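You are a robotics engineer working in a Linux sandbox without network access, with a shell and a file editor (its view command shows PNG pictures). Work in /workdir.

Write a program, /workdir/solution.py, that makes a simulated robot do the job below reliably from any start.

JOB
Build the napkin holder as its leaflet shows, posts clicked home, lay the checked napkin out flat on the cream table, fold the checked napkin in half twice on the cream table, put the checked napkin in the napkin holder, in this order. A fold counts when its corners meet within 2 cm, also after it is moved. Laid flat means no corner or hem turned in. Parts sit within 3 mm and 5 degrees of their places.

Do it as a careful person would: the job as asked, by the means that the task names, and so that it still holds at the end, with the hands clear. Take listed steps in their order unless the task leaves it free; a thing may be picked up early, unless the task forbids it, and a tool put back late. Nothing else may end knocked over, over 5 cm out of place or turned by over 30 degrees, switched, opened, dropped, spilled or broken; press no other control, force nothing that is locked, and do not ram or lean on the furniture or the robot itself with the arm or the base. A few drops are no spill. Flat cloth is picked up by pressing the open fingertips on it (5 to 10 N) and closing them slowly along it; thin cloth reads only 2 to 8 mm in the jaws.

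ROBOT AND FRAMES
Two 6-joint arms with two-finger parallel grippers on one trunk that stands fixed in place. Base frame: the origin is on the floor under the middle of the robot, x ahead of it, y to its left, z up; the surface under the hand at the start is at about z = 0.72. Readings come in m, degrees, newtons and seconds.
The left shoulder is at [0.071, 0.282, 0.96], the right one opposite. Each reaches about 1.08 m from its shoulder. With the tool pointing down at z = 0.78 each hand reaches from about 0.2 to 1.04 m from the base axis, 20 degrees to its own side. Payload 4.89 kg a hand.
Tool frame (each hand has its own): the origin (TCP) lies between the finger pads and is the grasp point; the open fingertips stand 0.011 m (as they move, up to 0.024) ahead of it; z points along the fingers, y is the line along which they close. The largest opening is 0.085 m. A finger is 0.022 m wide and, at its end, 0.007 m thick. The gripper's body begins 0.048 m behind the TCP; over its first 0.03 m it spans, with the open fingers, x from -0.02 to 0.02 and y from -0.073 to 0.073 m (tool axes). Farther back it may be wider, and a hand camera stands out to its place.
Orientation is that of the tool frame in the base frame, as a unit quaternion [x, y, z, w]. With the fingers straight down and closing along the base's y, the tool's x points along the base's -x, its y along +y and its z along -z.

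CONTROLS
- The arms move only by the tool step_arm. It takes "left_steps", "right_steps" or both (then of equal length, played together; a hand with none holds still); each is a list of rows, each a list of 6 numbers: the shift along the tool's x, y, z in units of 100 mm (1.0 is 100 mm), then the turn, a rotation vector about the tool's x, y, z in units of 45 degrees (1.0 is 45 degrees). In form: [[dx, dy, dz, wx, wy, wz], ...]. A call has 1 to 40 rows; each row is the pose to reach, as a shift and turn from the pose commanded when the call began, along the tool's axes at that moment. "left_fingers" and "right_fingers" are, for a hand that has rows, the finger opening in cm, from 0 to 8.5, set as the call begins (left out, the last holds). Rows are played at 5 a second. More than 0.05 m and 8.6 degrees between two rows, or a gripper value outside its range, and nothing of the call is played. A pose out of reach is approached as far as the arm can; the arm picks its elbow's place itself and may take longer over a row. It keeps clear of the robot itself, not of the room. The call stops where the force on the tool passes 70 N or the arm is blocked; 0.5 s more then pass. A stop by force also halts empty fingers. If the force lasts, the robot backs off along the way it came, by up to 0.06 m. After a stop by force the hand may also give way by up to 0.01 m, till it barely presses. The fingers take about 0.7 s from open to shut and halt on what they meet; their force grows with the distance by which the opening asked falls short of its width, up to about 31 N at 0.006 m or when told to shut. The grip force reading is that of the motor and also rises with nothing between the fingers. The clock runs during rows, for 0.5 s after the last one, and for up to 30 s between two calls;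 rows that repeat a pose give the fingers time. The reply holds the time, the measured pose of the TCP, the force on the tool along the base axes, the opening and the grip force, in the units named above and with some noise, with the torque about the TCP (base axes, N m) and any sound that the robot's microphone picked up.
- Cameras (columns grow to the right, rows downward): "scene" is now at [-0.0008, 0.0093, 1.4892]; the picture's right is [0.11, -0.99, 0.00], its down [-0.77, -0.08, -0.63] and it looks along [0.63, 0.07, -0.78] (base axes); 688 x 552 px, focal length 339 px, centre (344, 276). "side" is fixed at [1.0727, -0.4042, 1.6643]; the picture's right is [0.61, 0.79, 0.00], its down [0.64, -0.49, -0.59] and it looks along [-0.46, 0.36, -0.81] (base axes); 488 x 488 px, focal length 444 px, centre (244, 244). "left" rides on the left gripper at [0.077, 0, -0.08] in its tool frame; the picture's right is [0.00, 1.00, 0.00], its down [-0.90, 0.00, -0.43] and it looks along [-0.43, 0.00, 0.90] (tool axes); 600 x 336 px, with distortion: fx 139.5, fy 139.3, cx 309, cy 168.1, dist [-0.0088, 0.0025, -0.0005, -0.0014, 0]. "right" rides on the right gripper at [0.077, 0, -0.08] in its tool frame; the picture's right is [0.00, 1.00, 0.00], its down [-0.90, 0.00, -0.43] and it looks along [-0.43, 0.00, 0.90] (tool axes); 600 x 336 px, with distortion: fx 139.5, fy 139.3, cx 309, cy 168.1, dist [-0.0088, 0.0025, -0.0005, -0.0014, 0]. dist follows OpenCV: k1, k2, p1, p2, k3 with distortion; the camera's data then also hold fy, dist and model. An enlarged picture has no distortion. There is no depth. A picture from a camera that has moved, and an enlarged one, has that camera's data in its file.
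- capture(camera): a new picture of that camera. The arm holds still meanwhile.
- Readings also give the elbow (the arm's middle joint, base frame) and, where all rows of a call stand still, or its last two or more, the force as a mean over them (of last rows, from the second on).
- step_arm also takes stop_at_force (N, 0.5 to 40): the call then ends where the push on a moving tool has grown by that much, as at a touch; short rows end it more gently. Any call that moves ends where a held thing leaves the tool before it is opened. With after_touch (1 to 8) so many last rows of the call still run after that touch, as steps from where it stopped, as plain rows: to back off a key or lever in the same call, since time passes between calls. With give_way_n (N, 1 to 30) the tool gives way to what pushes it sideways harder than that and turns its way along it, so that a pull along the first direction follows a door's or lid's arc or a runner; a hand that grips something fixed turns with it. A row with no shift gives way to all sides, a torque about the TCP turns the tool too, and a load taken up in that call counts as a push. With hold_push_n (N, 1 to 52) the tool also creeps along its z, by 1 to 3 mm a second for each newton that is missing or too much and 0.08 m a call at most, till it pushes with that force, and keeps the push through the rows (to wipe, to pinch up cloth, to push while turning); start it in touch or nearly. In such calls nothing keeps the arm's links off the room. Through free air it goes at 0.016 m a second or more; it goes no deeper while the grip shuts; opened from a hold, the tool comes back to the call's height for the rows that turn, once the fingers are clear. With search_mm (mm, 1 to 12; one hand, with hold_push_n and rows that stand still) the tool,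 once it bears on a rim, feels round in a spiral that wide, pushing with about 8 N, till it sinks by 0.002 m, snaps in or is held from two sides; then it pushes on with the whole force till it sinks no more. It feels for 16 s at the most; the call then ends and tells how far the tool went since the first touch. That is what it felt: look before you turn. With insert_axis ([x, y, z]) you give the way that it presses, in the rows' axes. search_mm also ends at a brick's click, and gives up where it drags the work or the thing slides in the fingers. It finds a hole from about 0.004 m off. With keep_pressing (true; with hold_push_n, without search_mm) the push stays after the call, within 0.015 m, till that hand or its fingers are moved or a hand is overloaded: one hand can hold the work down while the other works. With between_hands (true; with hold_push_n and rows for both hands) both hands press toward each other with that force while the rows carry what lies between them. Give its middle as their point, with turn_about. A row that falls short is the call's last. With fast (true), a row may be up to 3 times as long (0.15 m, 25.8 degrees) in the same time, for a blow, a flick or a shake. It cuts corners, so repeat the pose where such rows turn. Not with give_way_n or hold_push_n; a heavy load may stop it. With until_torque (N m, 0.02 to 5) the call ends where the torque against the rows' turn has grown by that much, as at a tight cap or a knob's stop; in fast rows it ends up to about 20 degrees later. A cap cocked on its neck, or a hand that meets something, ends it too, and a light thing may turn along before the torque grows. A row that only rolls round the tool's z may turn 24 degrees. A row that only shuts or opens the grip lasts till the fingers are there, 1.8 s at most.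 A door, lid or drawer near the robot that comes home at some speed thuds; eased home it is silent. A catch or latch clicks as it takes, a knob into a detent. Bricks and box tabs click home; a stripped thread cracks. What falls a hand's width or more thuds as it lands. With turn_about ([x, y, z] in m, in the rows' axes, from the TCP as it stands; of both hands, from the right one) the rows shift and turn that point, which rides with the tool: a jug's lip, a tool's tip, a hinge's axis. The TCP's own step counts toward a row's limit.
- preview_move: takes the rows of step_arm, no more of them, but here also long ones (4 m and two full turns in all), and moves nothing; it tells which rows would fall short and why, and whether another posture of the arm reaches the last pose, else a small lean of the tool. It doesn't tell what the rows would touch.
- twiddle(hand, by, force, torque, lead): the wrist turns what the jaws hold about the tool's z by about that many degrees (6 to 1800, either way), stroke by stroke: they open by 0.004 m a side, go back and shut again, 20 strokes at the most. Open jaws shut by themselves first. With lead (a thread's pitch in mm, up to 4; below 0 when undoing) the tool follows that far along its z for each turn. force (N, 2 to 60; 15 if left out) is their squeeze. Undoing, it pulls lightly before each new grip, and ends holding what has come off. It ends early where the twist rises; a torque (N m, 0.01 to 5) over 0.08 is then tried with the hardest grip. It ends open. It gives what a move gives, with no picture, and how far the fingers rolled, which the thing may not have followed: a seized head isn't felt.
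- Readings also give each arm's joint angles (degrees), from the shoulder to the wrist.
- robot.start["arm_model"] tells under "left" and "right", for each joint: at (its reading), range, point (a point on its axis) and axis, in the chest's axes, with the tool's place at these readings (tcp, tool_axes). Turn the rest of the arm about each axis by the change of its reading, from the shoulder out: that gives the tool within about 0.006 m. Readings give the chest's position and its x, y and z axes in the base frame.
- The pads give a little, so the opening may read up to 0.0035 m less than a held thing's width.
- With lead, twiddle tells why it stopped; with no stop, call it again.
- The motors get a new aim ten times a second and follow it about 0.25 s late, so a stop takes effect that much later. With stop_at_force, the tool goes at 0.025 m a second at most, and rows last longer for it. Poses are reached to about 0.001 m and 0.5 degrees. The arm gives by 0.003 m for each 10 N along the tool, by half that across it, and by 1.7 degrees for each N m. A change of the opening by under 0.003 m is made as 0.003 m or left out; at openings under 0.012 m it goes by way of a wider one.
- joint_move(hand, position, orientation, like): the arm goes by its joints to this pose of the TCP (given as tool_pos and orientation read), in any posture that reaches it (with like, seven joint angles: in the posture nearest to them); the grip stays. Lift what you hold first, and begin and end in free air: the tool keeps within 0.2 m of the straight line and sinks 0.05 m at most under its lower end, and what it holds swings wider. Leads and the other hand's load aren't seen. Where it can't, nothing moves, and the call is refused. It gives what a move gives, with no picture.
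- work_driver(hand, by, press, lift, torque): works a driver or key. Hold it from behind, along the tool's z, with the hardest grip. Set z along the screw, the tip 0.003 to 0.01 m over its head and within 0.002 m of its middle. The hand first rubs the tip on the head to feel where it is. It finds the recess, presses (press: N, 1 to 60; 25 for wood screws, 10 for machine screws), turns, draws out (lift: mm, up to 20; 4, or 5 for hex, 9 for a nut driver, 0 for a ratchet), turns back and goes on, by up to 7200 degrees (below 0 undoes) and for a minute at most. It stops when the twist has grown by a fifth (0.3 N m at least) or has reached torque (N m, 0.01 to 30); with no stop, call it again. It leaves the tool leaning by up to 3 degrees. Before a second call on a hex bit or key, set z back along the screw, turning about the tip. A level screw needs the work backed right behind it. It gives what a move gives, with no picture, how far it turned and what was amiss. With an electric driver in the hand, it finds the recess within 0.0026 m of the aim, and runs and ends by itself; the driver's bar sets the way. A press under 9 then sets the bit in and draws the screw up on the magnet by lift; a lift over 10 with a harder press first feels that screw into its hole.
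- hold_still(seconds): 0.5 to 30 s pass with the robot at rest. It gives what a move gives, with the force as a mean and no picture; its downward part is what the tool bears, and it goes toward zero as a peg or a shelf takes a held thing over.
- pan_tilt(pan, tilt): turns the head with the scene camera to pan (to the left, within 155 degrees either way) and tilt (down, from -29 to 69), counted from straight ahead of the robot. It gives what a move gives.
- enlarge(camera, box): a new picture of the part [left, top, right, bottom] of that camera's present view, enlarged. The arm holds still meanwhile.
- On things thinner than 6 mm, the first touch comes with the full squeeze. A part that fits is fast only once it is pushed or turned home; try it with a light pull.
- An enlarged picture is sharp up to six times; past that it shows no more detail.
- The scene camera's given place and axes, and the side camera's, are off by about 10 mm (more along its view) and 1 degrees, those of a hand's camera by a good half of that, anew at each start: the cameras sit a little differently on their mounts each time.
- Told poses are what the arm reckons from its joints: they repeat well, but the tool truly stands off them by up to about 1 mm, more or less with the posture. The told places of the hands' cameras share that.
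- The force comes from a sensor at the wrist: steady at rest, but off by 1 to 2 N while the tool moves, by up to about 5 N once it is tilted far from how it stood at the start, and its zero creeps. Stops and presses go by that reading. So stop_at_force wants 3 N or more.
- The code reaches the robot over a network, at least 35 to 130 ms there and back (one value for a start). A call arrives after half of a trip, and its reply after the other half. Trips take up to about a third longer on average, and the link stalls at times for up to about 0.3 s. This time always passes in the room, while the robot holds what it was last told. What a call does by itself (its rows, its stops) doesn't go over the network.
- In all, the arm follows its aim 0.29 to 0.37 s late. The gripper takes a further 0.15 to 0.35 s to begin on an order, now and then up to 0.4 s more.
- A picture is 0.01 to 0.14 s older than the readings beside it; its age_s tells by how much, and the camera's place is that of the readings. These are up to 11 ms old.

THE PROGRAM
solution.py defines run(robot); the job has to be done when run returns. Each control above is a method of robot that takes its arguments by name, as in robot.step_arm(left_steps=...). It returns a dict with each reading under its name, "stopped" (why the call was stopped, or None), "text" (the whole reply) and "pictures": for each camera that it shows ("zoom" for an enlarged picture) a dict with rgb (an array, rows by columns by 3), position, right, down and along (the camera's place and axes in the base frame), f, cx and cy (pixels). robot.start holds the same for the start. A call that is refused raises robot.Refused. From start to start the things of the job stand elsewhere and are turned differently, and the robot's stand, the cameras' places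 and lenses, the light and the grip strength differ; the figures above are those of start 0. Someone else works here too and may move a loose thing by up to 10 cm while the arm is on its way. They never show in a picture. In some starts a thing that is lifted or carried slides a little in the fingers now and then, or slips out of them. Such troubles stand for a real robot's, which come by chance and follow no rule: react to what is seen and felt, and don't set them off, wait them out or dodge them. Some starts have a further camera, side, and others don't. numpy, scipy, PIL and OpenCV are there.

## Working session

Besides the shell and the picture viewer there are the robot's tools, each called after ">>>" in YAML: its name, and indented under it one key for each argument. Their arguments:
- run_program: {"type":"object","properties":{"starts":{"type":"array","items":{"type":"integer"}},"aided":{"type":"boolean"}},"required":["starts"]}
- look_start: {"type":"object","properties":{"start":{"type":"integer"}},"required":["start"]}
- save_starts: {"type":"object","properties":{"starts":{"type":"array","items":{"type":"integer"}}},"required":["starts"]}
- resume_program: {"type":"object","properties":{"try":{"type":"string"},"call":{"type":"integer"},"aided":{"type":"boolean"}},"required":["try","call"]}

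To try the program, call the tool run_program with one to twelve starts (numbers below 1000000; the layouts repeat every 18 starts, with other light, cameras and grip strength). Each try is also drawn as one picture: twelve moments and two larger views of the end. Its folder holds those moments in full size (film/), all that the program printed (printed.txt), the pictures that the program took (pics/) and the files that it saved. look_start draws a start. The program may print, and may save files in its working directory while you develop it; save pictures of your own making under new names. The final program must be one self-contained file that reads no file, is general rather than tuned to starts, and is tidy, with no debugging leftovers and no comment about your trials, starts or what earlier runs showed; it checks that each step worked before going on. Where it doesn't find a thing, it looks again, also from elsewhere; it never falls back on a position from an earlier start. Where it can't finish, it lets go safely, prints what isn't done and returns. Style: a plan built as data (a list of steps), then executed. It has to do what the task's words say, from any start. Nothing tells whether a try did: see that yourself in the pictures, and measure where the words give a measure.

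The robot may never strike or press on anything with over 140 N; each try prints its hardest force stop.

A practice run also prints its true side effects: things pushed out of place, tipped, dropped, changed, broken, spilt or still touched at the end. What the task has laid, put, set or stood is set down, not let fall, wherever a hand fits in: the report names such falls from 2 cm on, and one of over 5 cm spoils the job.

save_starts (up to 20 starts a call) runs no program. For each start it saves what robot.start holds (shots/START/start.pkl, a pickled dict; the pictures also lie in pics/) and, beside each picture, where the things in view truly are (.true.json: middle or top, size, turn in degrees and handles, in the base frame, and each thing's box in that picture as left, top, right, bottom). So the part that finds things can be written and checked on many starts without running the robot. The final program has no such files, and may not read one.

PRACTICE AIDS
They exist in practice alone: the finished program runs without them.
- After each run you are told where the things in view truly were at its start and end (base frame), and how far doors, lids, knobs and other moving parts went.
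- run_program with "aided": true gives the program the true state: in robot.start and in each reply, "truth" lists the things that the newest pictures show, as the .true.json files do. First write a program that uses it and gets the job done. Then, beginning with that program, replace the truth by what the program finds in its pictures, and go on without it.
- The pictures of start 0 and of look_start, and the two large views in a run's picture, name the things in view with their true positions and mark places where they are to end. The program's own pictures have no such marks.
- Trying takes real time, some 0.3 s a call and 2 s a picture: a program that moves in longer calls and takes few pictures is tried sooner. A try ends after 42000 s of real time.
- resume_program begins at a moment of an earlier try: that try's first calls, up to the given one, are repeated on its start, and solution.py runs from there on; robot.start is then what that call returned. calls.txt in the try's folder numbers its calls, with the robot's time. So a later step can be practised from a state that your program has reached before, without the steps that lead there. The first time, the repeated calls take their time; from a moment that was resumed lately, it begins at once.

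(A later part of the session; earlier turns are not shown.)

```bash
cd /workdir && cat src/fold.py
```

```text
# ---------------------------------------------------------------- folding the napkin

FOLD_BITE, GAPE, SLIT = 0.06, 0.08, 0.007
LANDING = ((-0.17, 0.19, 0), (-0.16, 0.15, 0), (-0.065, 0.112, 0), (0.02, 0.028, 20), (0.05, 0.008, 35))


def fold_line(bench, napkin):
    """Poses for the two hands near the ends of the napkin's middle line, or None."""
    around = napkin.corners - napkin.corners.mean(0)
    first = int(np.argmax(around @ (LEFT - AHEAD)))
    step = int(np.sign(np.cross(around[1], around[0])[2]))
    near_left, far_left, far_right, near_right = (napkin.corners[(first + step * k) % 4] for k in range(4))
    hems = unit(far_left - near_left), unit(far_right - near_right)
    # The half that lands underneath loses a little in the bend, so it gets a little more.
    ends = (near_left + far_left) / 2 + hems[0] * 0.006, (near_right + far_right) / 2 + hems[1] * 0.006
    inward = unit(ends[1] - ends[0]) * 0.03
    return both_contacts(bench, (ends[0] + inward, ends[1] - inward), hems, FOLD_BITE)[1]


def fold_once(bench):
    """Pinch up the middle line, so that the halves hang together, and draw them onto the table towards the robot."""
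    napkin = see_napkin(bench)
    tools = fold_line(bench, napkin) if napkin.flat else None
    if tools is None:
        bench.folds = -1
        raise Trouble("the napkin no longer lies flat within reach")
    dbg_plan('fold', tools)
    hover(bench, tools, FOLD_BITE)
    check_unmoved(bench, "left", napkin)
    bench.folds = -1
    pinch(bench, tools, {hand: np.zeros(3) for hand in HANDS})
    start, half, bearing = held_line(bench, HANDS)
    axes = {hand: facing(-90 * side) for hand, side in SIDES.items()}
    carry(bench, [abreast(bench, start + UP * 0.19, half, bearing, {hand: turn(UP, bearing - 90) @ axes[hand] for hand in HANDS})], 0.12)
    half = draw_taut(bench, bearing, 0.012)
    carry(bench, [abreast(bench, bench.strip - AHEAD * s + UP * z, half, 90, {hand: leaning(-AHEAD, lean) @ axes[hand] for hand in HANDS})
                  for s, z, lean in LANDING], 0.1)
    release(bench, HANDS, 0.02, vec(-0.035, 0, 0.02), vec(-0.05, 0, 0.1))
    bench.napkin, bench.trail = bench.strip, AHEAD
    bench.seen = see_napkin(bench)
    if not bench.seen.measures(SIDE, SIDE / 2):
        raise Trouble("the halves do not meet")
    bench.folds = 1


def page_turn(jaw, height, corner, target, way, lean):
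    """Poses that turn the held corner over onto the target, like a book's page, and end at that lean."""
    def mirrored(v):
        return v - 2 * way * (v @ way)

    start = jaw_pose(jaw, 0, height)
    end = jaw_pose(Jaw(target + mirrored(jaw.tip - corner), mirrored(jaw.into), -jaw.side, lean), 0, 0.009)
    (swing, yaw), (last_swing, _) = (swing_and_yaw(tool[:3, :3]) for tool in (start, end))
    turned = -2 * wrap(heading(jaw.into) - heading(way))
    first, last = (apply(tool, UP * TIP) for tool in (start, end))
    stops = []
    for share in np.arange(3, 21) / 20:
        axes = rotation(swing + share * (last_swing - swing)) @ facing(yaw + share * turned)
        tip = first + (last - first) * (1 - np.cos(np.pi * share)) / 2 + UP * (0.112 - height / 2) * np.sin(np.pi * share)
        stops.append(pose(tip - axes[:, 2] * TIP, axes))
    return stops


class Turnover:
    """The poses that turn one end of the halved napkin onto the other. The `lifter` pinches that end's folded corner
    up; the `slider` gets a finger under the raised hems and slides along them to the open corner. The corners are,
    in turn: the folded one that moves, the one where it lands, the open one beside that and the open one that moves."""

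    def __init__(self, bench, corners, lean):
        folded, far_folded, far_open, loose = corners
        way, along, across = unit(far_folded + far_open - folded - loose), unit(far_folded - folded), unit(loose - folded)
        sense = int(np.sign(np.cross(way, across)[2]))
        self.lifter, self.slider = HANDS[::-sense]
        self.way, self.end = way, (3 * (far_folded + far_open) + folded + loose) / 8

        edge = folded + along * 0.021
        pinches = [touching(edge + across * 0.005, facing(heading(across) + 90 * sense, tilt), 0.044) for tilt in (0, 10, 20, 30)]
        self.drag = across * 0.021
        self.pinch = next((tool for tool in pinches if bench.rig.arms[self.lifter].margin(shifted(tool, self.drag + UP * 0.1)) > 12), pinches[-1])
        # Raising the corner takes up cloth, so the hand gives way inward and the rest lies still.
        slack = along * 0.011 + across * 0.004
        held = Jaw(edge + across * 0.024 + slack, turn(UP, 2 * sense) @ across, sense, 56)
        self.lifted = jaw_pose(held, 0, 0.04)

        into = turn(UP, -9 * sense) @ along
        outside, under, aside = (Jaw(folded + slack + across * a + along * b, into, sense, 57)
                                 for a, b in ((0.04, -0.04), (0.04, 0.025), (0.06, 0.025)))
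        self.entry = [jaw_pose(jaw, GAPE) for jaw in (outside, under, aside)]
        self.narrowing = [(opening, jaw_pose(aside._replace(lean=54), opening, height)) for opening, height in ((0.042, 0.005), (SLIT, 0.011))]
        loose = loose + across * 0.008 + along * 0.003
        grip = Jaw(loose - across * 0.019 + along * 0.029, into, sense, 54)
        self.corner = jaw_pose(grip, SLIT, 0.011)
        self.turn = [{self.lifter: first, self.slider: second} for first, second in
                     zip(page_turn(held, 0.04, folded + slack, far_folded, way, 48), page_turn(grip, 0.013, loose, far_open, way, lean))]

        self.opened = {hand: shifted(tool, tool[:3, 1] * np.sign(tool[2, 1]) * 0.008) for hand, tool in self.turn[-1].items()}
        self.drawn = {hand: shifted(tool, -tool[:3, 2] * 0.02 - unit(at_height(tool[:3, 2], 0)) * 0.02) for hand, tool in self.opened.items()}
        upright = facing(bench.rig.arms[self.slider].yaw(self.drawn[self.slider]))
        self.leaving = [reaching(bench, self.slider, far_open - way * s + UP * z, upright) for s, z in ((0, 0.1), (0.3, 0.22))]

    def moments(self):
        lifter, slider = self.lifter, self.slider
        yield {hand: (tool, 0.02) for hand, tool in self.drawn.items()}
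        yield {lifter: (shifted(self.pinch, self.drag + UP * 0.1), 0.044)}
        for tool in [shifted(self.entry[0], UP * 0.08)] + self.entry[:2]:
            yield {lifter: (self.lifted, 0.01), slider: (tool, GAPE)}
        yield {lifter: (self.lifted, 0.01), slider: (self.corner, SLIT)}
        for stop in self.turn[1::4]:
            yield {hand: (tool, 0.01) for hand, tool in stop.items()}
        yield {lifter: (self.drawn[lifter], 0.02), slider: (self.leaving[0], 0.02)}


def best_turnover(bench, corners, blocks):
    """The turn with the best ease and lean, as (merit, turnover); the merit is 0 if the hands can't do it."""
    options = [Turnover(bench, corners, lean) for lean in (42, 32, 22)]
    merits = [ease(bench, option.moments(), blocks) * worth for option, worth in zip(options, (1, 0.85, 0.6))]
    return max(merits), options[int(np.argmax(merits))]


def strip_corners(napkin, sense):
    """The corners of the halved napkin, as Turnover takes them; sense 1 turns its left end, -1 its right end."""
    middle, long, short = napkin.box()
    way, across = -long * np.sign(long[1]) * sense / 2, short * np.sign(short[0]) / 2
    corners = []
    for a, b in ((-1, -1), (1, -1), (1, 1), (-1, 1)):
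        point = middle + way * a * 0.82 + across * b * 0.65
        corners.append(at_height(napkin.edge(point, way * a) + napkin.edge(point, across * b) - point, TABLE))
    return corners


def fold_again(bench):
    """Take one end of the halved napkin by both its corners and turn it over onto the other end."""
    rig, napkin, bench.seen = bench.rig, bench.seen or see_napkin(bench), None
    merit, plan = max((best_turnover(bench, strip_corners(napkin, sense), bench.blocks()[1:]) for sense in (1, -1)),
                      key=lambda option: option[0])
    note('turnover', round(merit, 2), plan.slider, np.array(strip_corners(napkin, 1))[:, :2].round(4).tolist())
    if not merit or not napkin.measures(SIDE, SIDE / 2):
        bench.folds = -1
        raise Trouble("the napkin no longer lies folded within reach")
    lifter, slider = plan.lifter, plan.slider
    hover(bench, {lifter: plan.pinch}, 0.044)
    check_unmoved(bench, lifter, napkin)
    pinch(bench, {lifter: plan.pinch}, {lifter: plan.drag})
    carry(bench, [{lifter: plan.lifted}], 0.05)
    bench.travel(slider, shifted(plan.entry[0], UP * 0.08 - plan.way * 0.03), fingers=GAPE)
    glide(bench, [{slider: shifted(plan.entry[0], UP * 0.01)}], 0.1)
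    glide(bench, [{slider: tool} for tool in plan.entry], 0.04, stop_at_force=12)
    dbg_hands(bench, 'under', [slider])
    for opening, tool in plan.narrowing:
        glide(bench, [{slider: rig.tool(slider)}, {slider: tool}], 0.05, fingers=opening)
    dbg_hands(bench, 'narrow', [slider])
    glide(bench, [{slider: plan.corner}], 0.04)
    rig.stay(slider, 3, fingers=0)
    dbg_hands(bench, 'shut', [slider])
    if not holding(bench, slider):
        carry(bench, [{lifter: shifted(plan.lifted, -UP * 0.02)}], 0.05)
        raise Trouble("the fingers did not catch the hems")
    bench.folds = -1
    carry(bench, plan.turn, 0.12)
    dbg_hands(bench, 'down', [slider])
    rig.follow({hand: [tool] for hand, tool in plan.opened.items()}, speed=0.02, rest=2, fingers=0.018)
    glide(bench, [plan.drawn], 0.05)
    glide(bench, [{slider: tool} for tool in plan.leaving], 0.2)
    bench.park(slider)
    bench.napkin, bench.trail = plan.end, plan.way
    bench.seen = see_napkin(bench)
    if not bench.seen.measures(SIDE / 2, SIDE / 2):
        raise Trouble("the quarters do not meet")
    bench.folds = 2


# ---------------------------------------------------------------- putting it away

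SCOOP = 0.04
OVER_WALL = ((-0.165, 0.22, 15), (-0.16, 0.185, 15), (-0.12, 0.13, 25), (-0.06, 0.078, 35), (-0.02, 0.045, 32),
             (0.03, 0.027, 24), (0.062, 0.02, 12))


def scoop_poses(napkin, trail, side):
    """The poses before and under the napkin's last fold, which lies opposite to the way `trail`."""
    middle, *sides = napkin.box()
    into = max(sides, key=lambda side: abs(side @ trail))
    into = unit(into) * np.sign(into @ trail)
    edge = napkin.edge(middle + AHEAD * 0.012, -into)
    return [jaw_pose(Jaw(edge + into * depth, into, side, 52), SCOOP, 0.0015) for depth in (-0.03, 0.014)]


def lay_in_poses(bench, hand, holder, way, side):
    """The poses that draw the hanging napkin that way over the holder's side and into it."""
    middle = at_height(holder[:3, 3], TABLE)
    return [reaching(bench, hand, middle + way * s + UP * z, leaning(way, lean) @ facing(heading(way) + 90 * side))
            for s, z, lean in OVER_WALL]


def best_stowing(bench, napkin):
    """The best way to put the napkin in, as (merit, hand, scoop's side, way, side when laying, holder's shift)."""
    options, fixed = [], bench.blocks()[1:]
    nearer = LEFT * (napkin.rim[:, 1].min() - bench.holder[1, 3] - SLAB.half[0] - 0.035)
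    for hand, side in itertools.product(HANDS, (1, -1)):
        arm, scoop = bench.rig.arms[hand], scoop_poses(napkin, bench.trail, side)
        first = ease(bench, [{hand: (tool, SCOOP)} for tool in scoop + [shifted(scoop[0], UP * 0.12)]], fixed)
        for shift, k, last_side in itertools.product((0 * nearer, nearer), range(4), (1, -1)) if first else ():
            way = direction(heading(bench.holder[:3, 0]) + 90 * k)
            tools = lay_in_poses(bench, hand, shifted(bench.holder, shift), way, last_side)
            askew = max(abs(tool[2, 0]) for tool in tools[1:])
            twist = abs(arm.yaw(tools[0]) - arm.yaw(scoop[1]))
            merit = min(first, ease(bench, [{hand: (tool, 0.005)} for tool in tools], bench.fixtures()[1:]))
            options.append((merit / (1 + 5 * askew + twist / 200 + 0.3 * shift.any()), hand, side, way, last_side, shift))
    return max(options, key=lambda option: option[0], default=(0,) + (None,) * 5)


def see_into_holder(bench):
    """The outline of the napkin in the holder, or None."""
    view = look_down(bench, bench.holder[:3, 3], 0.36, 0.17)
    napkin, _ = trace(view, bench.holder[:3, 3], lambda points: on_holder(bench, points, 0.08), PLATE_TOP + 0.008)
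    dbg_cloth(bench, view, napkin, True)
    return napkin


def put_away(bench):
    """Take the napkin by its last fold, with one finger underneath so that all layers are held, and lay it in."""
    rig, napkin, bench.seen = bench.rig, bench.seen or see_napkin(bench), None
    check_holder(bench)
    merit, hand, side, way, last_side, shift = best_stowing(bench, napkin)
    note('stowing', round(merit, 2), hand, side, way, last_side, shift)
    if not merit or not napkin.measures(SIDE / 2, SIDE / 2):
        bench.folds = -1
        raise Trouble("the napkin no longer lies folded within reach")
    if shift.any():
        pull_holder(bench, RIGHT_SLAT, shift)
        way = direction(heading(way) + wrap(heading(bench.holder[:3, 0]) - heading(way), 90))
    before, under = scoop_poses(napkin, bench.trail, side)
    hover(bench, {hand: before}, SCOOP)
    check_unmoved(bench, hand, napkin)
    glide(bench, [{hand: shifted(before, UP * 0.01)}], 0.1)
    glide(bench, [{hand: before}, {hand: under}], 0.03)
    rig.stay(hand, 4, fingers=0)
    dbg_hands(bench, 'scooped', [hand])
    if not holding(bench, hand):
        raise Trouble("the fingers did not catch the fold")
    bench.folds = -1
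    start, out = held_line(bench, [hand])[0], -unit(at_height(under[:3, 2], 0))
    axes = facing(rig.arms[hand].yaw(under))
    carry(bench, [{hand: reaching(bench, hand, start + out * s + UP * z, leaning(out, lean) @ axes)}
                  for s, z, lean in ((-0.005, 0.06, 42), (-0.05, 0.14, 25), (-0.07, 0.23, 15))], 0.1)
    dbg_hands(bench, 'hang', [hand])
    carry(bench, [{hand: tool} for tool in lay_in_poses(bench, hand, bench.holder, way, last_side)], 0.1)
    dbg_hands(bench, 'in', [hand])
    release(bench, [hand], 0.02, way * 0.012 + UP * 0.04, way * 0.012 + UP * 0.12)
    bench.napkin = at_height(bench.holder[:3, 3], TABLE)
    napkin = see_into_holder(bench)
    if napkin is None or not on_holder(bench, napkin.rim, -0.015).all():
        raise Trouble("the napkin does not lie in the holder")
    bench.folds = 2
```

```bash
cd /workdir && cat src/outline.py src/dev.py src/rs.py src/main.py src/eye.py
```

```text
# ---------------------------------------------------------------- the napkin's outline

SIDE, CHECK, BLUR = 0.331, 0.083, 0.0035
Mark = collections.namedtuple("Mark", "place out corner")


class Outline:
    """The napkin as it lies, seen from above: `mask` and `stripes` are maps on the plan."""

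    def __init__(self, plan, mask, stripes):
        contours, _ = cv2.findContours(mask.astype(np.uint8), cv2.RETR_EXTERNAL, cv2.CHAIN_APPROX_NONE)
        rim = ndimage.gaussian_filter1d(plan.places(max(contours, key=len)[:, 0, ::-1]), 1.0, axis=0, mode="wrap")
        along = np.cumsum(np.linalg.norm(rim - np.roll(rim, 1, 0), axis=1))
        self.rim = np.column_stack([np.interp(np.arange(along[0], along[-1], 0.002), along, v) for v in rim.T])
        self.plan, self.mask, self.stripes = plan, mask, stripes & mask
        self.middle = plan.places(np.argwhere(mask).mean(0))
        self.share = mask.sum() * plan.cell ** 2 / SIDE ** 2
        self.depths = (ndimage.distance_transform_edt(mask) - ndimage.distance_transform_edt(~mask)) * plan.cell

    def depth(self, points):
        """How far the points lie inside the outline."""
        return ndimage.map_coordinates(self.depths, self.plan.cells(np.atleast_2d(points)).T, order=1, mode="nearest")

    def edge(self, point, way):
        """Where the cloth ends on the way from the point."""
        ray = point + np.outer(np.arange(0, SIDE, 0.001), unit(way))
        return ray[np.argmax(self.depth(ray) < 0)] - unit(way) * BLUR

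    def tips(self):
        """The outline's sharp points, as (place, way out, sharpness from 0 to 1)."""
        before, after = (np.roll(self.rim, shift, 0) - self.rim for shift in (18, -18))
        angles = np.abs(wrap(np.degrees(np.arctan2(before[:, 1], before[:, 0]) - np.arctan2(after[:, 1], after[:, 0]))))
        sharp = (angles == ndimage.minimum_filter1d(angles, 21, mode="wrap")) & (angles < 150)
        sharp &= self.depth(self.rim + (before + after) / 2) > 0
        return [(self.rim[k], -unit(unit(before[k]) + unit(after[k])), float(ramp(angles[k], 150, 100)))
                for k in np.flatnonzero(sharp)]

    def crossings(self):
        """Where two stripes cross, each with the four ways in which the stripes lead off, in turn."""
        stripes, angles = cv2.GaussianBlur(self.stripes.astype(np.float32), (0, 0), 0.8), np.arange(0, 180, 6)
        runs = []
        for angle in angles:
            kernel = np.zeros((27, 27), np.float32)
            np.add.at(kernel, tuple(np.rint(13 + np.outer(direction(angle)[:2], np.linspace(-13, 13, 53))).astype(int)), 1 / 53)
            runs.append(cv2.filter2D(stripes, -1, kernel))
        pairs = list(itertools.product(range(15), range(11, 20)))
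        both = functools.reduce(np.maximum, (np.minimum(runs[k], runs[(k + j) % 30]) for k, j in pairs))
        found = []
        for cell in np.argwhere((both > 0.6) & (both == ndimage.maximum_filter(both, 15))):
            here = ndimage.gaussian_filter1d([run[tuple(cell)] for run in runs], 1, mode="wrap")
            k, j = max(pairs, key=lambda pair: here[pair[0]] * here[sum(pair) % 30])
            found.append((self.plan.places(cell), [direction(6 * k + 6 * j * (n % 2) + 180 * (n // 2)) for n in range(4)]))
        return found

    def hem_point(self, crossing, way):
        """The end of the stripe that leads off that way, if it meets the rim one check farther on, as at a hem."""
        steps = np.arange(0, CHECK + 0.014, 0.002)
        rays = [crossing + np.outer(steps, turn(UP, skew) @ way) for skew in range(-12, 13, 3)]
        shown = [self.stripes[tuple(np.rint(self.plan.cells(ray[5:33])).astype(int).T)].mean() for ray in rays]
        ray = rays[int(np.argmax(ndimage.gaussian_filter1d(shown, 1)))]
        outside = np.flatnonzero(self.depth(ray) < 0)
        return ray[outside[0]] if max(shown) > 0.7 and len(outside) and steps[outside[0]] > CHECK - 0.012 else None

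    def marks(self):
        """The true corners and the points of true hems that lie on the rim."""
        found = []
        for crossing, ways in self.crossings():
            ends = [self.hem_point(crossing, way) for way in ways]
            for end, following in zip(ends, ends[1:] + ends[:1]):
                if end is not None:
                    found.append(Mark(end, unit(end - crossing), False))
                    if following is not None:
                        found.append(Mark(end + following - crossing, unit(end + following - 2 * crossing), True))
        return found

    def band(self, angle):
        """The middle of the napkin along that heading if its hems ran across it, and how well the stripes agree."""
        normal = direction(angle)
        rim = (self.rim - self.middle) @ normal
        stripes = (self.plan.places(np.argwhere(self.stripes)) - self.middle) @ normal
        spare = (SIDE - np.ptp(rim)) / 2
        middles = (rim.max() + rim.min()) / 2 + np.linspace(-1, 1, 41) * max(spare, 0)

        def near(values, line):
            return np.exp(-((values - middles[:, None] - line) / 0.005) ** 2).sum(1)

        scores = sum(near(stripes, k * CHECK) for k in (-1, 0, 1)) + sum(near(rim, k * SIDE / 2) for k in (-1, 1))
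        return scores.max() * ramp(spare, -0.02, -0.003), angle, middles[scores.argmax()]

    def corners(self):
        """Where the four corners would be, in turn, if nothing were turned in."""
        first = max(self.band(angle) for angle in np.arange(0, 180, 1.5))
        first = max(self.band(first[1] + angle) for angle in np.arange(-1, 1.1, 0.5))
        second = max(self.band(first[1] + 90 + angle) for angle in np.arange(-8, 8.1, 0.5))
        normals = np.array([direction(first[1]), direction(second[1]), UP])
        return np.array([self.middle + np.linalg.solve(normals, (first[2] + a * SIDE / 2, second[2] + b * SIDE / 2, 0))
                         for a, b in ((1, 1), (-1, 1), (-1, -1), (1, -1))])

    def gaps(self):
        """Points along the hems' proper places, corners first, as (distance from the cloth, point, way out)."""
        centre, found = self.corners.mean(0), []
        for share, (corner, following) in itertools.product(np.arange(8) / 8, zip(self.corners, np.roll(self.corners, -1, 0))):
            point = corner + share * (following - corner)
            out = unit((corner + following) / 2 - centre) if share else unit(corner - centre)
            nearest = self.rim[np.linalg.norm(self.rim - point, axis=1).argmin()]
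            found.append((-self.depth(point)[0], point, unit(out * 0.008 + point - nearest)))
        return found

    @property
    def roughly_square(self):
        return self.share > 0.72 and inside(self.corners, self.rim).min() > -0.022

    @property
    def flat(self):
        return self.share > 0.95 and max(gap for gap, _, _ in self.gaps()) < 0.012

    def box(self):
        """The middle of the smallest rectangle around the outline and its two sides as vectors, the longer first."""
        corners = self.plan.places(cv2.boxPoints(cv2.minAreaRect(self.plan.cells(self.rim).astype(np.float32))))
        return corners.mean(0), *sorted((corners[1] - corners[0], corners[2] - corners[1]), key=norm, reverse=True)

    def measures(self, length, width):
        """Is it a rectangle of about that size?"""
        _, long, short = self.box()
        return (-0.022 < norm(long) - length < 0.02 and -0.022 < norm(short) - width < 0.02
                and self.share * SIDE ** 2 > 0.85 * norm(long) * norm(short))


def blueness(view, points):
    """How much bluer than the table the points look; NaN where they are out of the picture or behind the fingers."""
    red, _, blue = untinted(view)
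    rays = (points - view.place) @ view.fingers[0][1][:3, :3]
    return np.where(-rays[..., 0] < 0.65 * rays[..., 2], view.sample(view.project(points), blue - red), np.nan)


def trace(view, middle, allowed, height=TABLE):
    """The napkin's outline, or None, and whether all of it shows. `allowed` tells at which points it may lie."""
    plan = Plan(middle, 0.45, 0.002, height + 0.003)
    places = plan.grid()
    blue = blueness(view, places)
    shown = np.isfinite(blue)
    blue = np.where(shown & allowed(places), blue, 0)
    core = ndimage.binary_opening(blue > 0.42, iterations=2)
    labels, count = ndimage.label(ndimage.binary_dilation(core, iterations=5))
    if not count:
        return None, False
    near = labels == 1 + ndimage.sum(core, labels, range(1, count + 1)).argmax()
    mask = ndimage.binary_fill_holes(ndimage.binary_closing(near & (blue > 0.15), iterations=2))
    mask = ndimage.binary_opening(mask)
    if mask.sum() * plan.cell ** 2 < 0.004:
        return None, False
    red = plan.draw(view, view.logs[..., 0])
    stripes = cv2.morphologyEx(np.nan_to_num(red), cv2.MORPH_TOPHAT, np.ones((7, 7))) > 0.25
    return Outline(plan, mask, stripes), bool(ndimage.binary_erosion(shown, iterations=3)[mask].all())
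import os, time, pickle
np.set_printoptions(precision=4, suppress=True, linewidth=150)
START = int(os.getcwd().split('start')[-1].split('_')[0]) if 'start' in os.getcwd() else -1
T0 = time.time()
_call = Rig.call
def _logged(self, name, **k):
    r = _call(self, name, **k)
    self.n = getattr(self, 'n', 0) + 1
    extra = [l for l in r['text'].split('\n') if not l.startswith(('t:', 'left_', 'right_', 'chest', 'head', 'left j', 'right j')) and 'times; it has' not in l]
    with open('log.txt', 'a') as f:
        f.write(f"#{self.n} t={self.state['t']} real={time.time()-T0:.0f} {name} " + str({a: (len(b) if a.endswith('_steps') else b) for a, b in k.items()}) + ''.join(
            f" | {h[0]} {self.state[h+'_tool_pos']} F{self.state[h+'_ft_force']} o={self.state[h+'_opening']} g={self.state[h+'_gripper_force']}" for h in HANDS if h + '_steps' in k) + ' ' + ' / '.join(extra) + '\n')
    return r
Rig.call = _logged
def note(*a):
    with open('log.txt', 'a') as f:
        print('   >>', *a, file=f)
def truth(rig, name):
    return [t for t in rig.state.get('truth', []) if t['name'] == name]
def snap(rig, cam, p, rad, tag):
    "dev picture about world point p"
    if cam in HANDS:
        c = dict(f=139.5, cx=309, cy=168); d = apply(np.linalg.inv(rig.tool(cam)), p) - vec(.077, 0, -.08)
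        v = vec(d[1], d @ vec(-.903, 0, -.43), d @ vec(-.43, 0, .903)); W, H = 600, 336
    else:
        if not hasattr(rig, 'sc') or rig.sc[0] != rig.state['head pan, tilt']:
            rig.sc = rig.state['head pan, tilt'], rig.call('capture', camera='scene')['pictures']['scene']
        c = rig.sc[1]; d = p - c['position']; v = vec(d @ c['right'], d @ c['down'], d @ c['along']); H, W = c['rgb'].shape[:2]
    u = c['cx'] + c['f'] * v[0] / v[2]; w = c['cy'] + c['f'] * v[1] / v[2]; r = c['f'] * rad / v[2]
    rx = min(r * W / H, W / 2); r = min(r, H / 2); u = np.clip(u, rx, W - rx); w = np.clip(w, r, H - r)
    pic = rig.call('enlarge', camera=cam, box=[int(u - rx), int(w - r), int(u + rx), int(w + r)])['pictures']['zoom']
    cv2.imwrite(f's{rig.n:03d}_{tag}.png', pic['rgb'][:, :, ::-1])
    return pic
def dbg(view, tag, *things):
    global DBG
    DBG = globals().get('DBG', 0) + 1
    k = 2 if tag == 'stock' else 1
    im = cv2.resize(view.rgb, None, fx=k, fy=k, interpolation=cv2.INTER_CUBIC)
    for shape, frame in things:
        for p in visible_edges(view, shape, frame, [t for t in things if t[0] is not shape])[1]:
            cv2.circle(im, (int((p[0] * k + (k - 1) / 2) * 8), int((p[1] * k + (k - 1) / 2) * 8)), 5, (0, 255, 0), -1, cv2.LINE_AA, 3)
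    cv2.imwrite(f'd{DBG:03d}_{tag}.jpg', im[:, :, ::-1])
    pickle.dump((dict(rgb=view.rgb, told=view.told, frame=view.frame, f=view.f, centre=view.centre, white=view.white, fingers=[(s.boxes, f) for s, f in view.fingers]), [(s.boxes, f) for s, f in things]), open(f'd{DBG:03d}_{tag}.pkl', 'wb'))
    note('pic', DBG, tag)
LAST = {}
def _px(napkin, p):
    c = napkin.plan.cells(p); return int((napkin.plan.count - c[1]) * 2), int((napkin.plan.count - c[0]) * 2)
def dbg_cloth(bench, view, napkin, whole):
    global DBG
    DBG = globals().get('DBG', 0) + 1
    t = truth(bench.rig, 'checked napkin'); t = t[0] if t else None
    pickle.dump((dict(rgb=view.rgb, told=view.told, frame=view.frame, f=view.f, centre=view.centre, white=view.white, fingers=[(s.boxes, f) for s, f in view.fingers]), []), open(f'd{DBG:03d}_cloth.pkl', 'wb'))
    pickle.dump(dict(truth=t, table=bench.table, holder=bench.holder, spot=bench.spot, trail=bench.trail, back=(bench.back, bench.back_end), middle=None if napkin is None else napkin.middle, call=bench.rig.n, fitted=list(bench.fitted), eyes={h: (e.mount, e.trim, e.white, e.lens.f, e.lens.centre) for h, e in bench.eyes.items()}, more={k: v for k, v in vars(bench).items() if k not in ('rig', 'eyes', 'fitted', 'loose', 'load')}), open(f'd{DBG:03d}_state.pk', 'wb'))
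    if napkin is None:
        cv2.imwrite(f'c{DBG:03d}.jpg', view.rgb[:, :, ::-1]); return note('pic', DBG, 'no napkin')
    im = np.nan_to_num(napkin.plan.draw(view, view.rgb.astype(np.float32)))[::-1, ::-1, ::-1].astype(np.uint8)
    im = cv2.resize(im, None, fx=2, fy=2, interpolation=cv2.INTER_CUBIC)
    for p in napkin.rim[::3]: cv2.circle(im, _px(napkin, p), 1, (0, 255, 255), -1)
    sq = napkin.share > 0.6
    if sq: cv2.polylines(im, [np.array([_px(napkin, p) for p in napkin.corners])], True, (0, 160, 0), 1)
    for k, p in enumerate(t['own_corners'] if t else []): cv2.circle(im, _px(napkin, np.array(p)), 5, (0, 0, 255), 2); cv2.putText(im, str(k), _px(napkin, np.array(p) + (0.01, 0, 0)), 0, 0.6, (0, 0, 255), 2)
    _, a, b = napkin.box()
    text = f"#{bench.rig.n} a={napkin.share:.3f} box={norm(a):.3f}x{norm(b):.3f}" + (f" gap={max(g[0] for g in napkin.gaps()):.3f} sq={int(napkin.roughly_square)}" if sq else '') + (f" open={t['lies_open']} top={t['top_z']}" if t else '')
    u, v = _px(napkin, napkin.middle); u, v = np.clip(u, 270, 630), np.clip(v, 270, 630)
    LAST.update(im=im, napkin=napkin, name=f'c{DBG:03d}.jpg', crop=(slice(v - 270, v + 270), slice(u - 270, u + 270)))
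    cv2.putText(im, text, (u - 268, v + 262), 0, 0.48, (0, 0, 0), 3); cv2.putText(im, text, (u - 268, v + 262), 0, 0.48, (255, 255, 255), 1)
    cv2.imwrite(LAST['name'], im[LAST['crop']])
    c = np.array(t['own_corners']) if t else None
    note('cloth', DBG, text, '' if whole else 'CUT', '' if t is None else f"d={[round(1000 * norm(c[i] - c[j])) for i, j in ((0, 1), (1, 2), (2, 3), (3, 0), (0, 2), (1, 3))]} z={(1000 * (c[:, 2] - TABLE)).round().astype(int).tolist()}")
def dbg_plan(tag, tools):
    for hand, T in tools.items():
        p = apply(T, UP * 0.02); y = T[:3, 1] * (0.008 if tag == 'sweep' else 0.028)
        if LAST:
            cv2.line(LAST['im'], _px(LAST['napkin'], p - y), _px(LAST['napkin'], p + y), (255, 0, 255) if hand == 'left' else (0, 255, 0), 3)
            cv2.imwrite(LAST['name'], LAST['im'][LAST['crop']])
    note(tag, [(h[0], T[:2, 3].round(3).tolist(), round(swing_and_yaw(T[:3, :3])[1]), round(np.degrees(np.arccos(min(1, -T[2, 2]))))) for h, T in tools.items()])
def dbg_map(free):
    cv2.imwrite('map.png', cv2.resize(free[::-1, ::-1].astype(np.uint8) * 255, None, fx=2, fy=2, interpolation=cv2.INTER_NEAREST))
def dbg_hands(bench, tag, hands, box=(195, 90, 425, 280)):
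    if not DETAIL: return
    for h in hands:
        pic = bench.rig.call('enlarge', camera=h, box=list(box))['pictures']['zoom']
        cv2.imwrite(f's{bench.rig.n:03d}{h[0]}_{tag}.jpg', pic['rgb'][:, 60:-60, ::-1])
        t = truth(bench.rig, 'checked napkin')
        if t:
            c = np.array(t[0]['own_corners']); k = apply(np.linalg.inv(bench.rig.tool(h)), c) * 1000
            note(tag, 'o', bench.rig.opening(h), ((c - (0, 0, TABLE)) * 1000).round().astype(int).tolist(), 'd', [round(1000 * norm(c[i] - c[j])) for i, j in ((0, 1), (1, 2), (2, 3), (3, 0), (0, 2), (1, 3))], 'tool', k[np.linalg.norm(k, axis=1) < 50].round().astype(int).tolist())
DETAIL = True
class Revived:
    def __init__(self, robot, start): self._r, self.start = robot, start
    def __getattr__(self, n): return getattr(self._r, n)
def revive(robot, run, number):
    "a Bench as it was at picture `number` of that run"
    s = pickle.load(open(f'/workdir/runs/{run}/d{number:03d}_state.pk', 'rb'))
    start = dict(pickle.load(open('/workdir/shots/0/start.pkl', 'rb'))); start.update({k: v for k, v in robot.start.items() if k != 'pictures'})
    if 'eyes' not in s:
        start['pictures'] = {h: robot.capture(camera=h)['pictures'][h] for h in HANDS}
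    bench = Bench(Revived(robot, start))
    if 'eyes' in s:
        for h in HANDS:
            e = bench.eyes[h]; e.mount, e.trim, e.white, e.lens.f, e.lens.centre = s['eyes'][h]
        bench.fitted = {k: POST if k[0] == 'post' else SLAT for k in s['fitted']}
        for k, v in s['more'].items(): setattr(bench, k, v)
    else:
        for l in open(f'/workdir/runs/{run}/log.txt'):
            if '>> calib' in l:
                bench.eyes[l.split()[2]].trim = jolted(np.eye(4), np.array(l.split('[')[1].split(']')[0].split(), float) / 1000)
        bench.fitted = {k: POST if k[0] == 'post' else SLAT for k in SEATS}
    bench.table, bench.holder, bench.spot, bench.trail = s['table'], s['holder'], s['spot'], s['trail']
    bench.back, bench.back_end = s['back']
    bench.napkin = None if s['middle'] is None else at_height(s['middle'], TABLE)
    return bench
def peek(bench, hand, middle, distance=0.4):
    "picture of the napkin by this hand, leaving the other where it is"
    if 1:
        side = SIDES[hand]
        tool = bench.eyes[hand].aim(middle, distance, facing(0, 0, -side * 25), 0.07)
        bench.travel(hand, tool, fingers=0.085)
        view = bench.eyes[hand].look(area(middle, 0.24, 0))
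    napkin, whole = trace(view, middle, lambda p: inside(bench.table, p) > -0.02)
    dbg_cloth(bench, view, napkin, whole)
    return napkin


# ---------------------------------------------------------------- the plan

Step = collections.namedtuple("Step", "name action arguments recovery attempts")


def recover_part(bench):
    sort_out_parts(bench)


def recover_napkin(bench):
    """Put the cloth down; tells the step to go back to if its folds are lost."""
    put_cloth_down(bench)
    return LAY_FLAT if bench.folds < 0 else None


def clear_hands(bench):
    for hand in HANDS:
        bench.park(hand)


LAY_FLAT = Step("lay the napkin out flat", lay_flat, (), recover_napkin, 2)
PLAN = [
    Step("find the base and its parts", get_bearings, (), None, 3),
    Step("click the far left post home", fit_part, (("post", 0),), recover_part, 5),
    Step("click the far right post home", fit_part, (("post", 3),), recover_part, 5),
    Step("click the near left post home", fit_part, (("post", 1),), recover_part, 5),
    Step("click the near right post home", fit_part, (("post", 2),), recover_part, 5),
    Step("slide the left slat in", fit_part, (LEFT_SLAT,), recover_part, 5),
    Step("slide the right slat in", fit_part, (RIGHT_SLAT,), recover_part, 5),
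    Step("slide the near slat in", fit_part, (NEAR_SLAT,), recover_part, 5),
    Step("slide the far slat in", fit_part, (FAR_SLAT,), recover_part, 5),
    Step("make room for the napkin", make_room, (), None, 3),
    LAY_FLAT,
    Step("fold the napkin in half", fold_once, (), recover_napkin, 5),
    Step("fold the napkin in half again", fold_again, (), recover_napkin, 5),
    Step("put the napkin in the holder", put_away, (), recover_napkin, 4),
    Step("take the hands away", clear_hands, (), None, 2),
]


def run(robot):
    bench, failures, index, recovery = Bench(robot), collections.Counter(), 0, None
    while index < len(PLAN):
        step = PLAN[index]
        try:
            earlier, recovery = recovery and recovery(bench), None
            if earlier:
                index = PLAN.index(earlier)
                continue
            note('STEP', step.name, round(time.time() - T0))
            step.action(bench, *step.arguments)
            index += 1
        except (Trouble, robot.Refused) as trouble:
            print(f"{step.name}: {trouble}")
            note('TROUBLE', trouble)
            failures[index] += 1
            recovery = step.recovery
            if failures[index] >= step.attempts:
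                print("Not done:", "; ".join(step.name for step in PLAN[index:]))
                return
    print("Done.", round(time.time() - T0))


# ---------------------------------------------------------------- pictures

class View:
    """An undistorted picture; `frame` holds the camera's place and its right, down and along axes."""

    def __init__(self, picture, trim=np.eye(4), white=None):
        self.rgb, self.white = picture["rgb"], white
        self.told = camera_frame(picture)
        self.frame = self.told @ trim
        self.f, self.centre = picture["f"], vec(picture["cx"], picture["cy"]) - 0.5
        self.logs = np.log(cv2.GaussianBlur(self.rgb.astype(np.float32), (0, 0), 0.7) + 12)
        self.fingers = []

    @property
    def place(self):
        return self.frame[:3, 3]

    def project(self, points):
        local = (np.asarray(points) - self.place) @ self.frame[:3, :3]
        return self.centre + self.f * local[..., :2] / np.maximum(local[..., 2:], 1e-4)

    def scale(self, points):
        """Pixels to the metre at these points."""
        return self.f / np.maximum((points - self.place) @ self.frame[:3, 2], 0.02)

    def sample(self, pixels, image=None):
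        """Colours at the pixels; NaN outside the picture."""
        image = self.rgb.astype(np.float32) if image is None else image
        grid = pixels.astype(np.float32).reshape(len(pixels), -1, 2)
        colours = cv2.remap(image, grid, None, cv2.INTER_LINEAR, borderValue=(np.nan,) * 3)
        return colours.reshape(pixels.shape[:-1] + image.shape[2:])


def camera_frame(picture):
    axes = np.column_stack([picture["right"], picture["down"], picture["along"]])
    return pose(picture["position"], Rotation.from_matrix(axes).as_matrix())


class Eye:
    """The camera on one hand; `trim` corrects its told place and `white` is the table's tint in it."""

    def __init__(self, rig, hand):
        self.rig, self.hand = rig, hand
        self.lens = View(rig.robot.start["pictures"][hand])
        self.mount = np.linalg.inv(rig.tool(hand)) @ self.lens.told
        self.trim, self.white = np.eye(4), None

    def look(self, points=None):
        """An enlarged picture that takes in the points as far as it can, or else the whole view."""
        tool, size = self.rig.tool(self.hand), vec(*self.lens.rgb.shape[1::-1])
        low, high = vec(0, 0), size
        if points is not None:
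            self.lens.frame = tool @ self.mount @ self.trim
            pixels = self.lens.project(points).clip(0, size)
            low, high = pixels.min(0), pixels.max(0)
        half = np.maximum((high - low) / 2, 24)
        middle = ((low + high) / 2).clip(half, size - half)
        box = np.r_[np.floor(middle - half), np.ceil(middle + half)].astype(int).tolist()
        picture = self.rig.call("enlarge", camera=self.hand, box=box)["pictures"]["zoom"]
        # The camera's place is reckoned from the tool's reading, so that the two can't disagree.
        place = self.rig.place(self.hand) + camera_frame(picture)[:3, :3] @ self.mount[:3, :3].T @ self.mount[:3, 3]
        view = View({**picture, "position": place}, self.trim, self.white)
        view.fingers = [(fingers_shape(round(self.rig.opening(self.hand), 3)), tool)]
        if self.white is None:
            view.white = self.white = table_white(view)
        return view

    def aim(self, target, distance, axes, slope=0.2):
        """The tool pose with these axes whose camera sees the target, at that slope towards the fingers."""
        return pose(target - axes @ (unit((-slope, 0, 1)) * distance + self.mount[:3, 3]), axes)
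```

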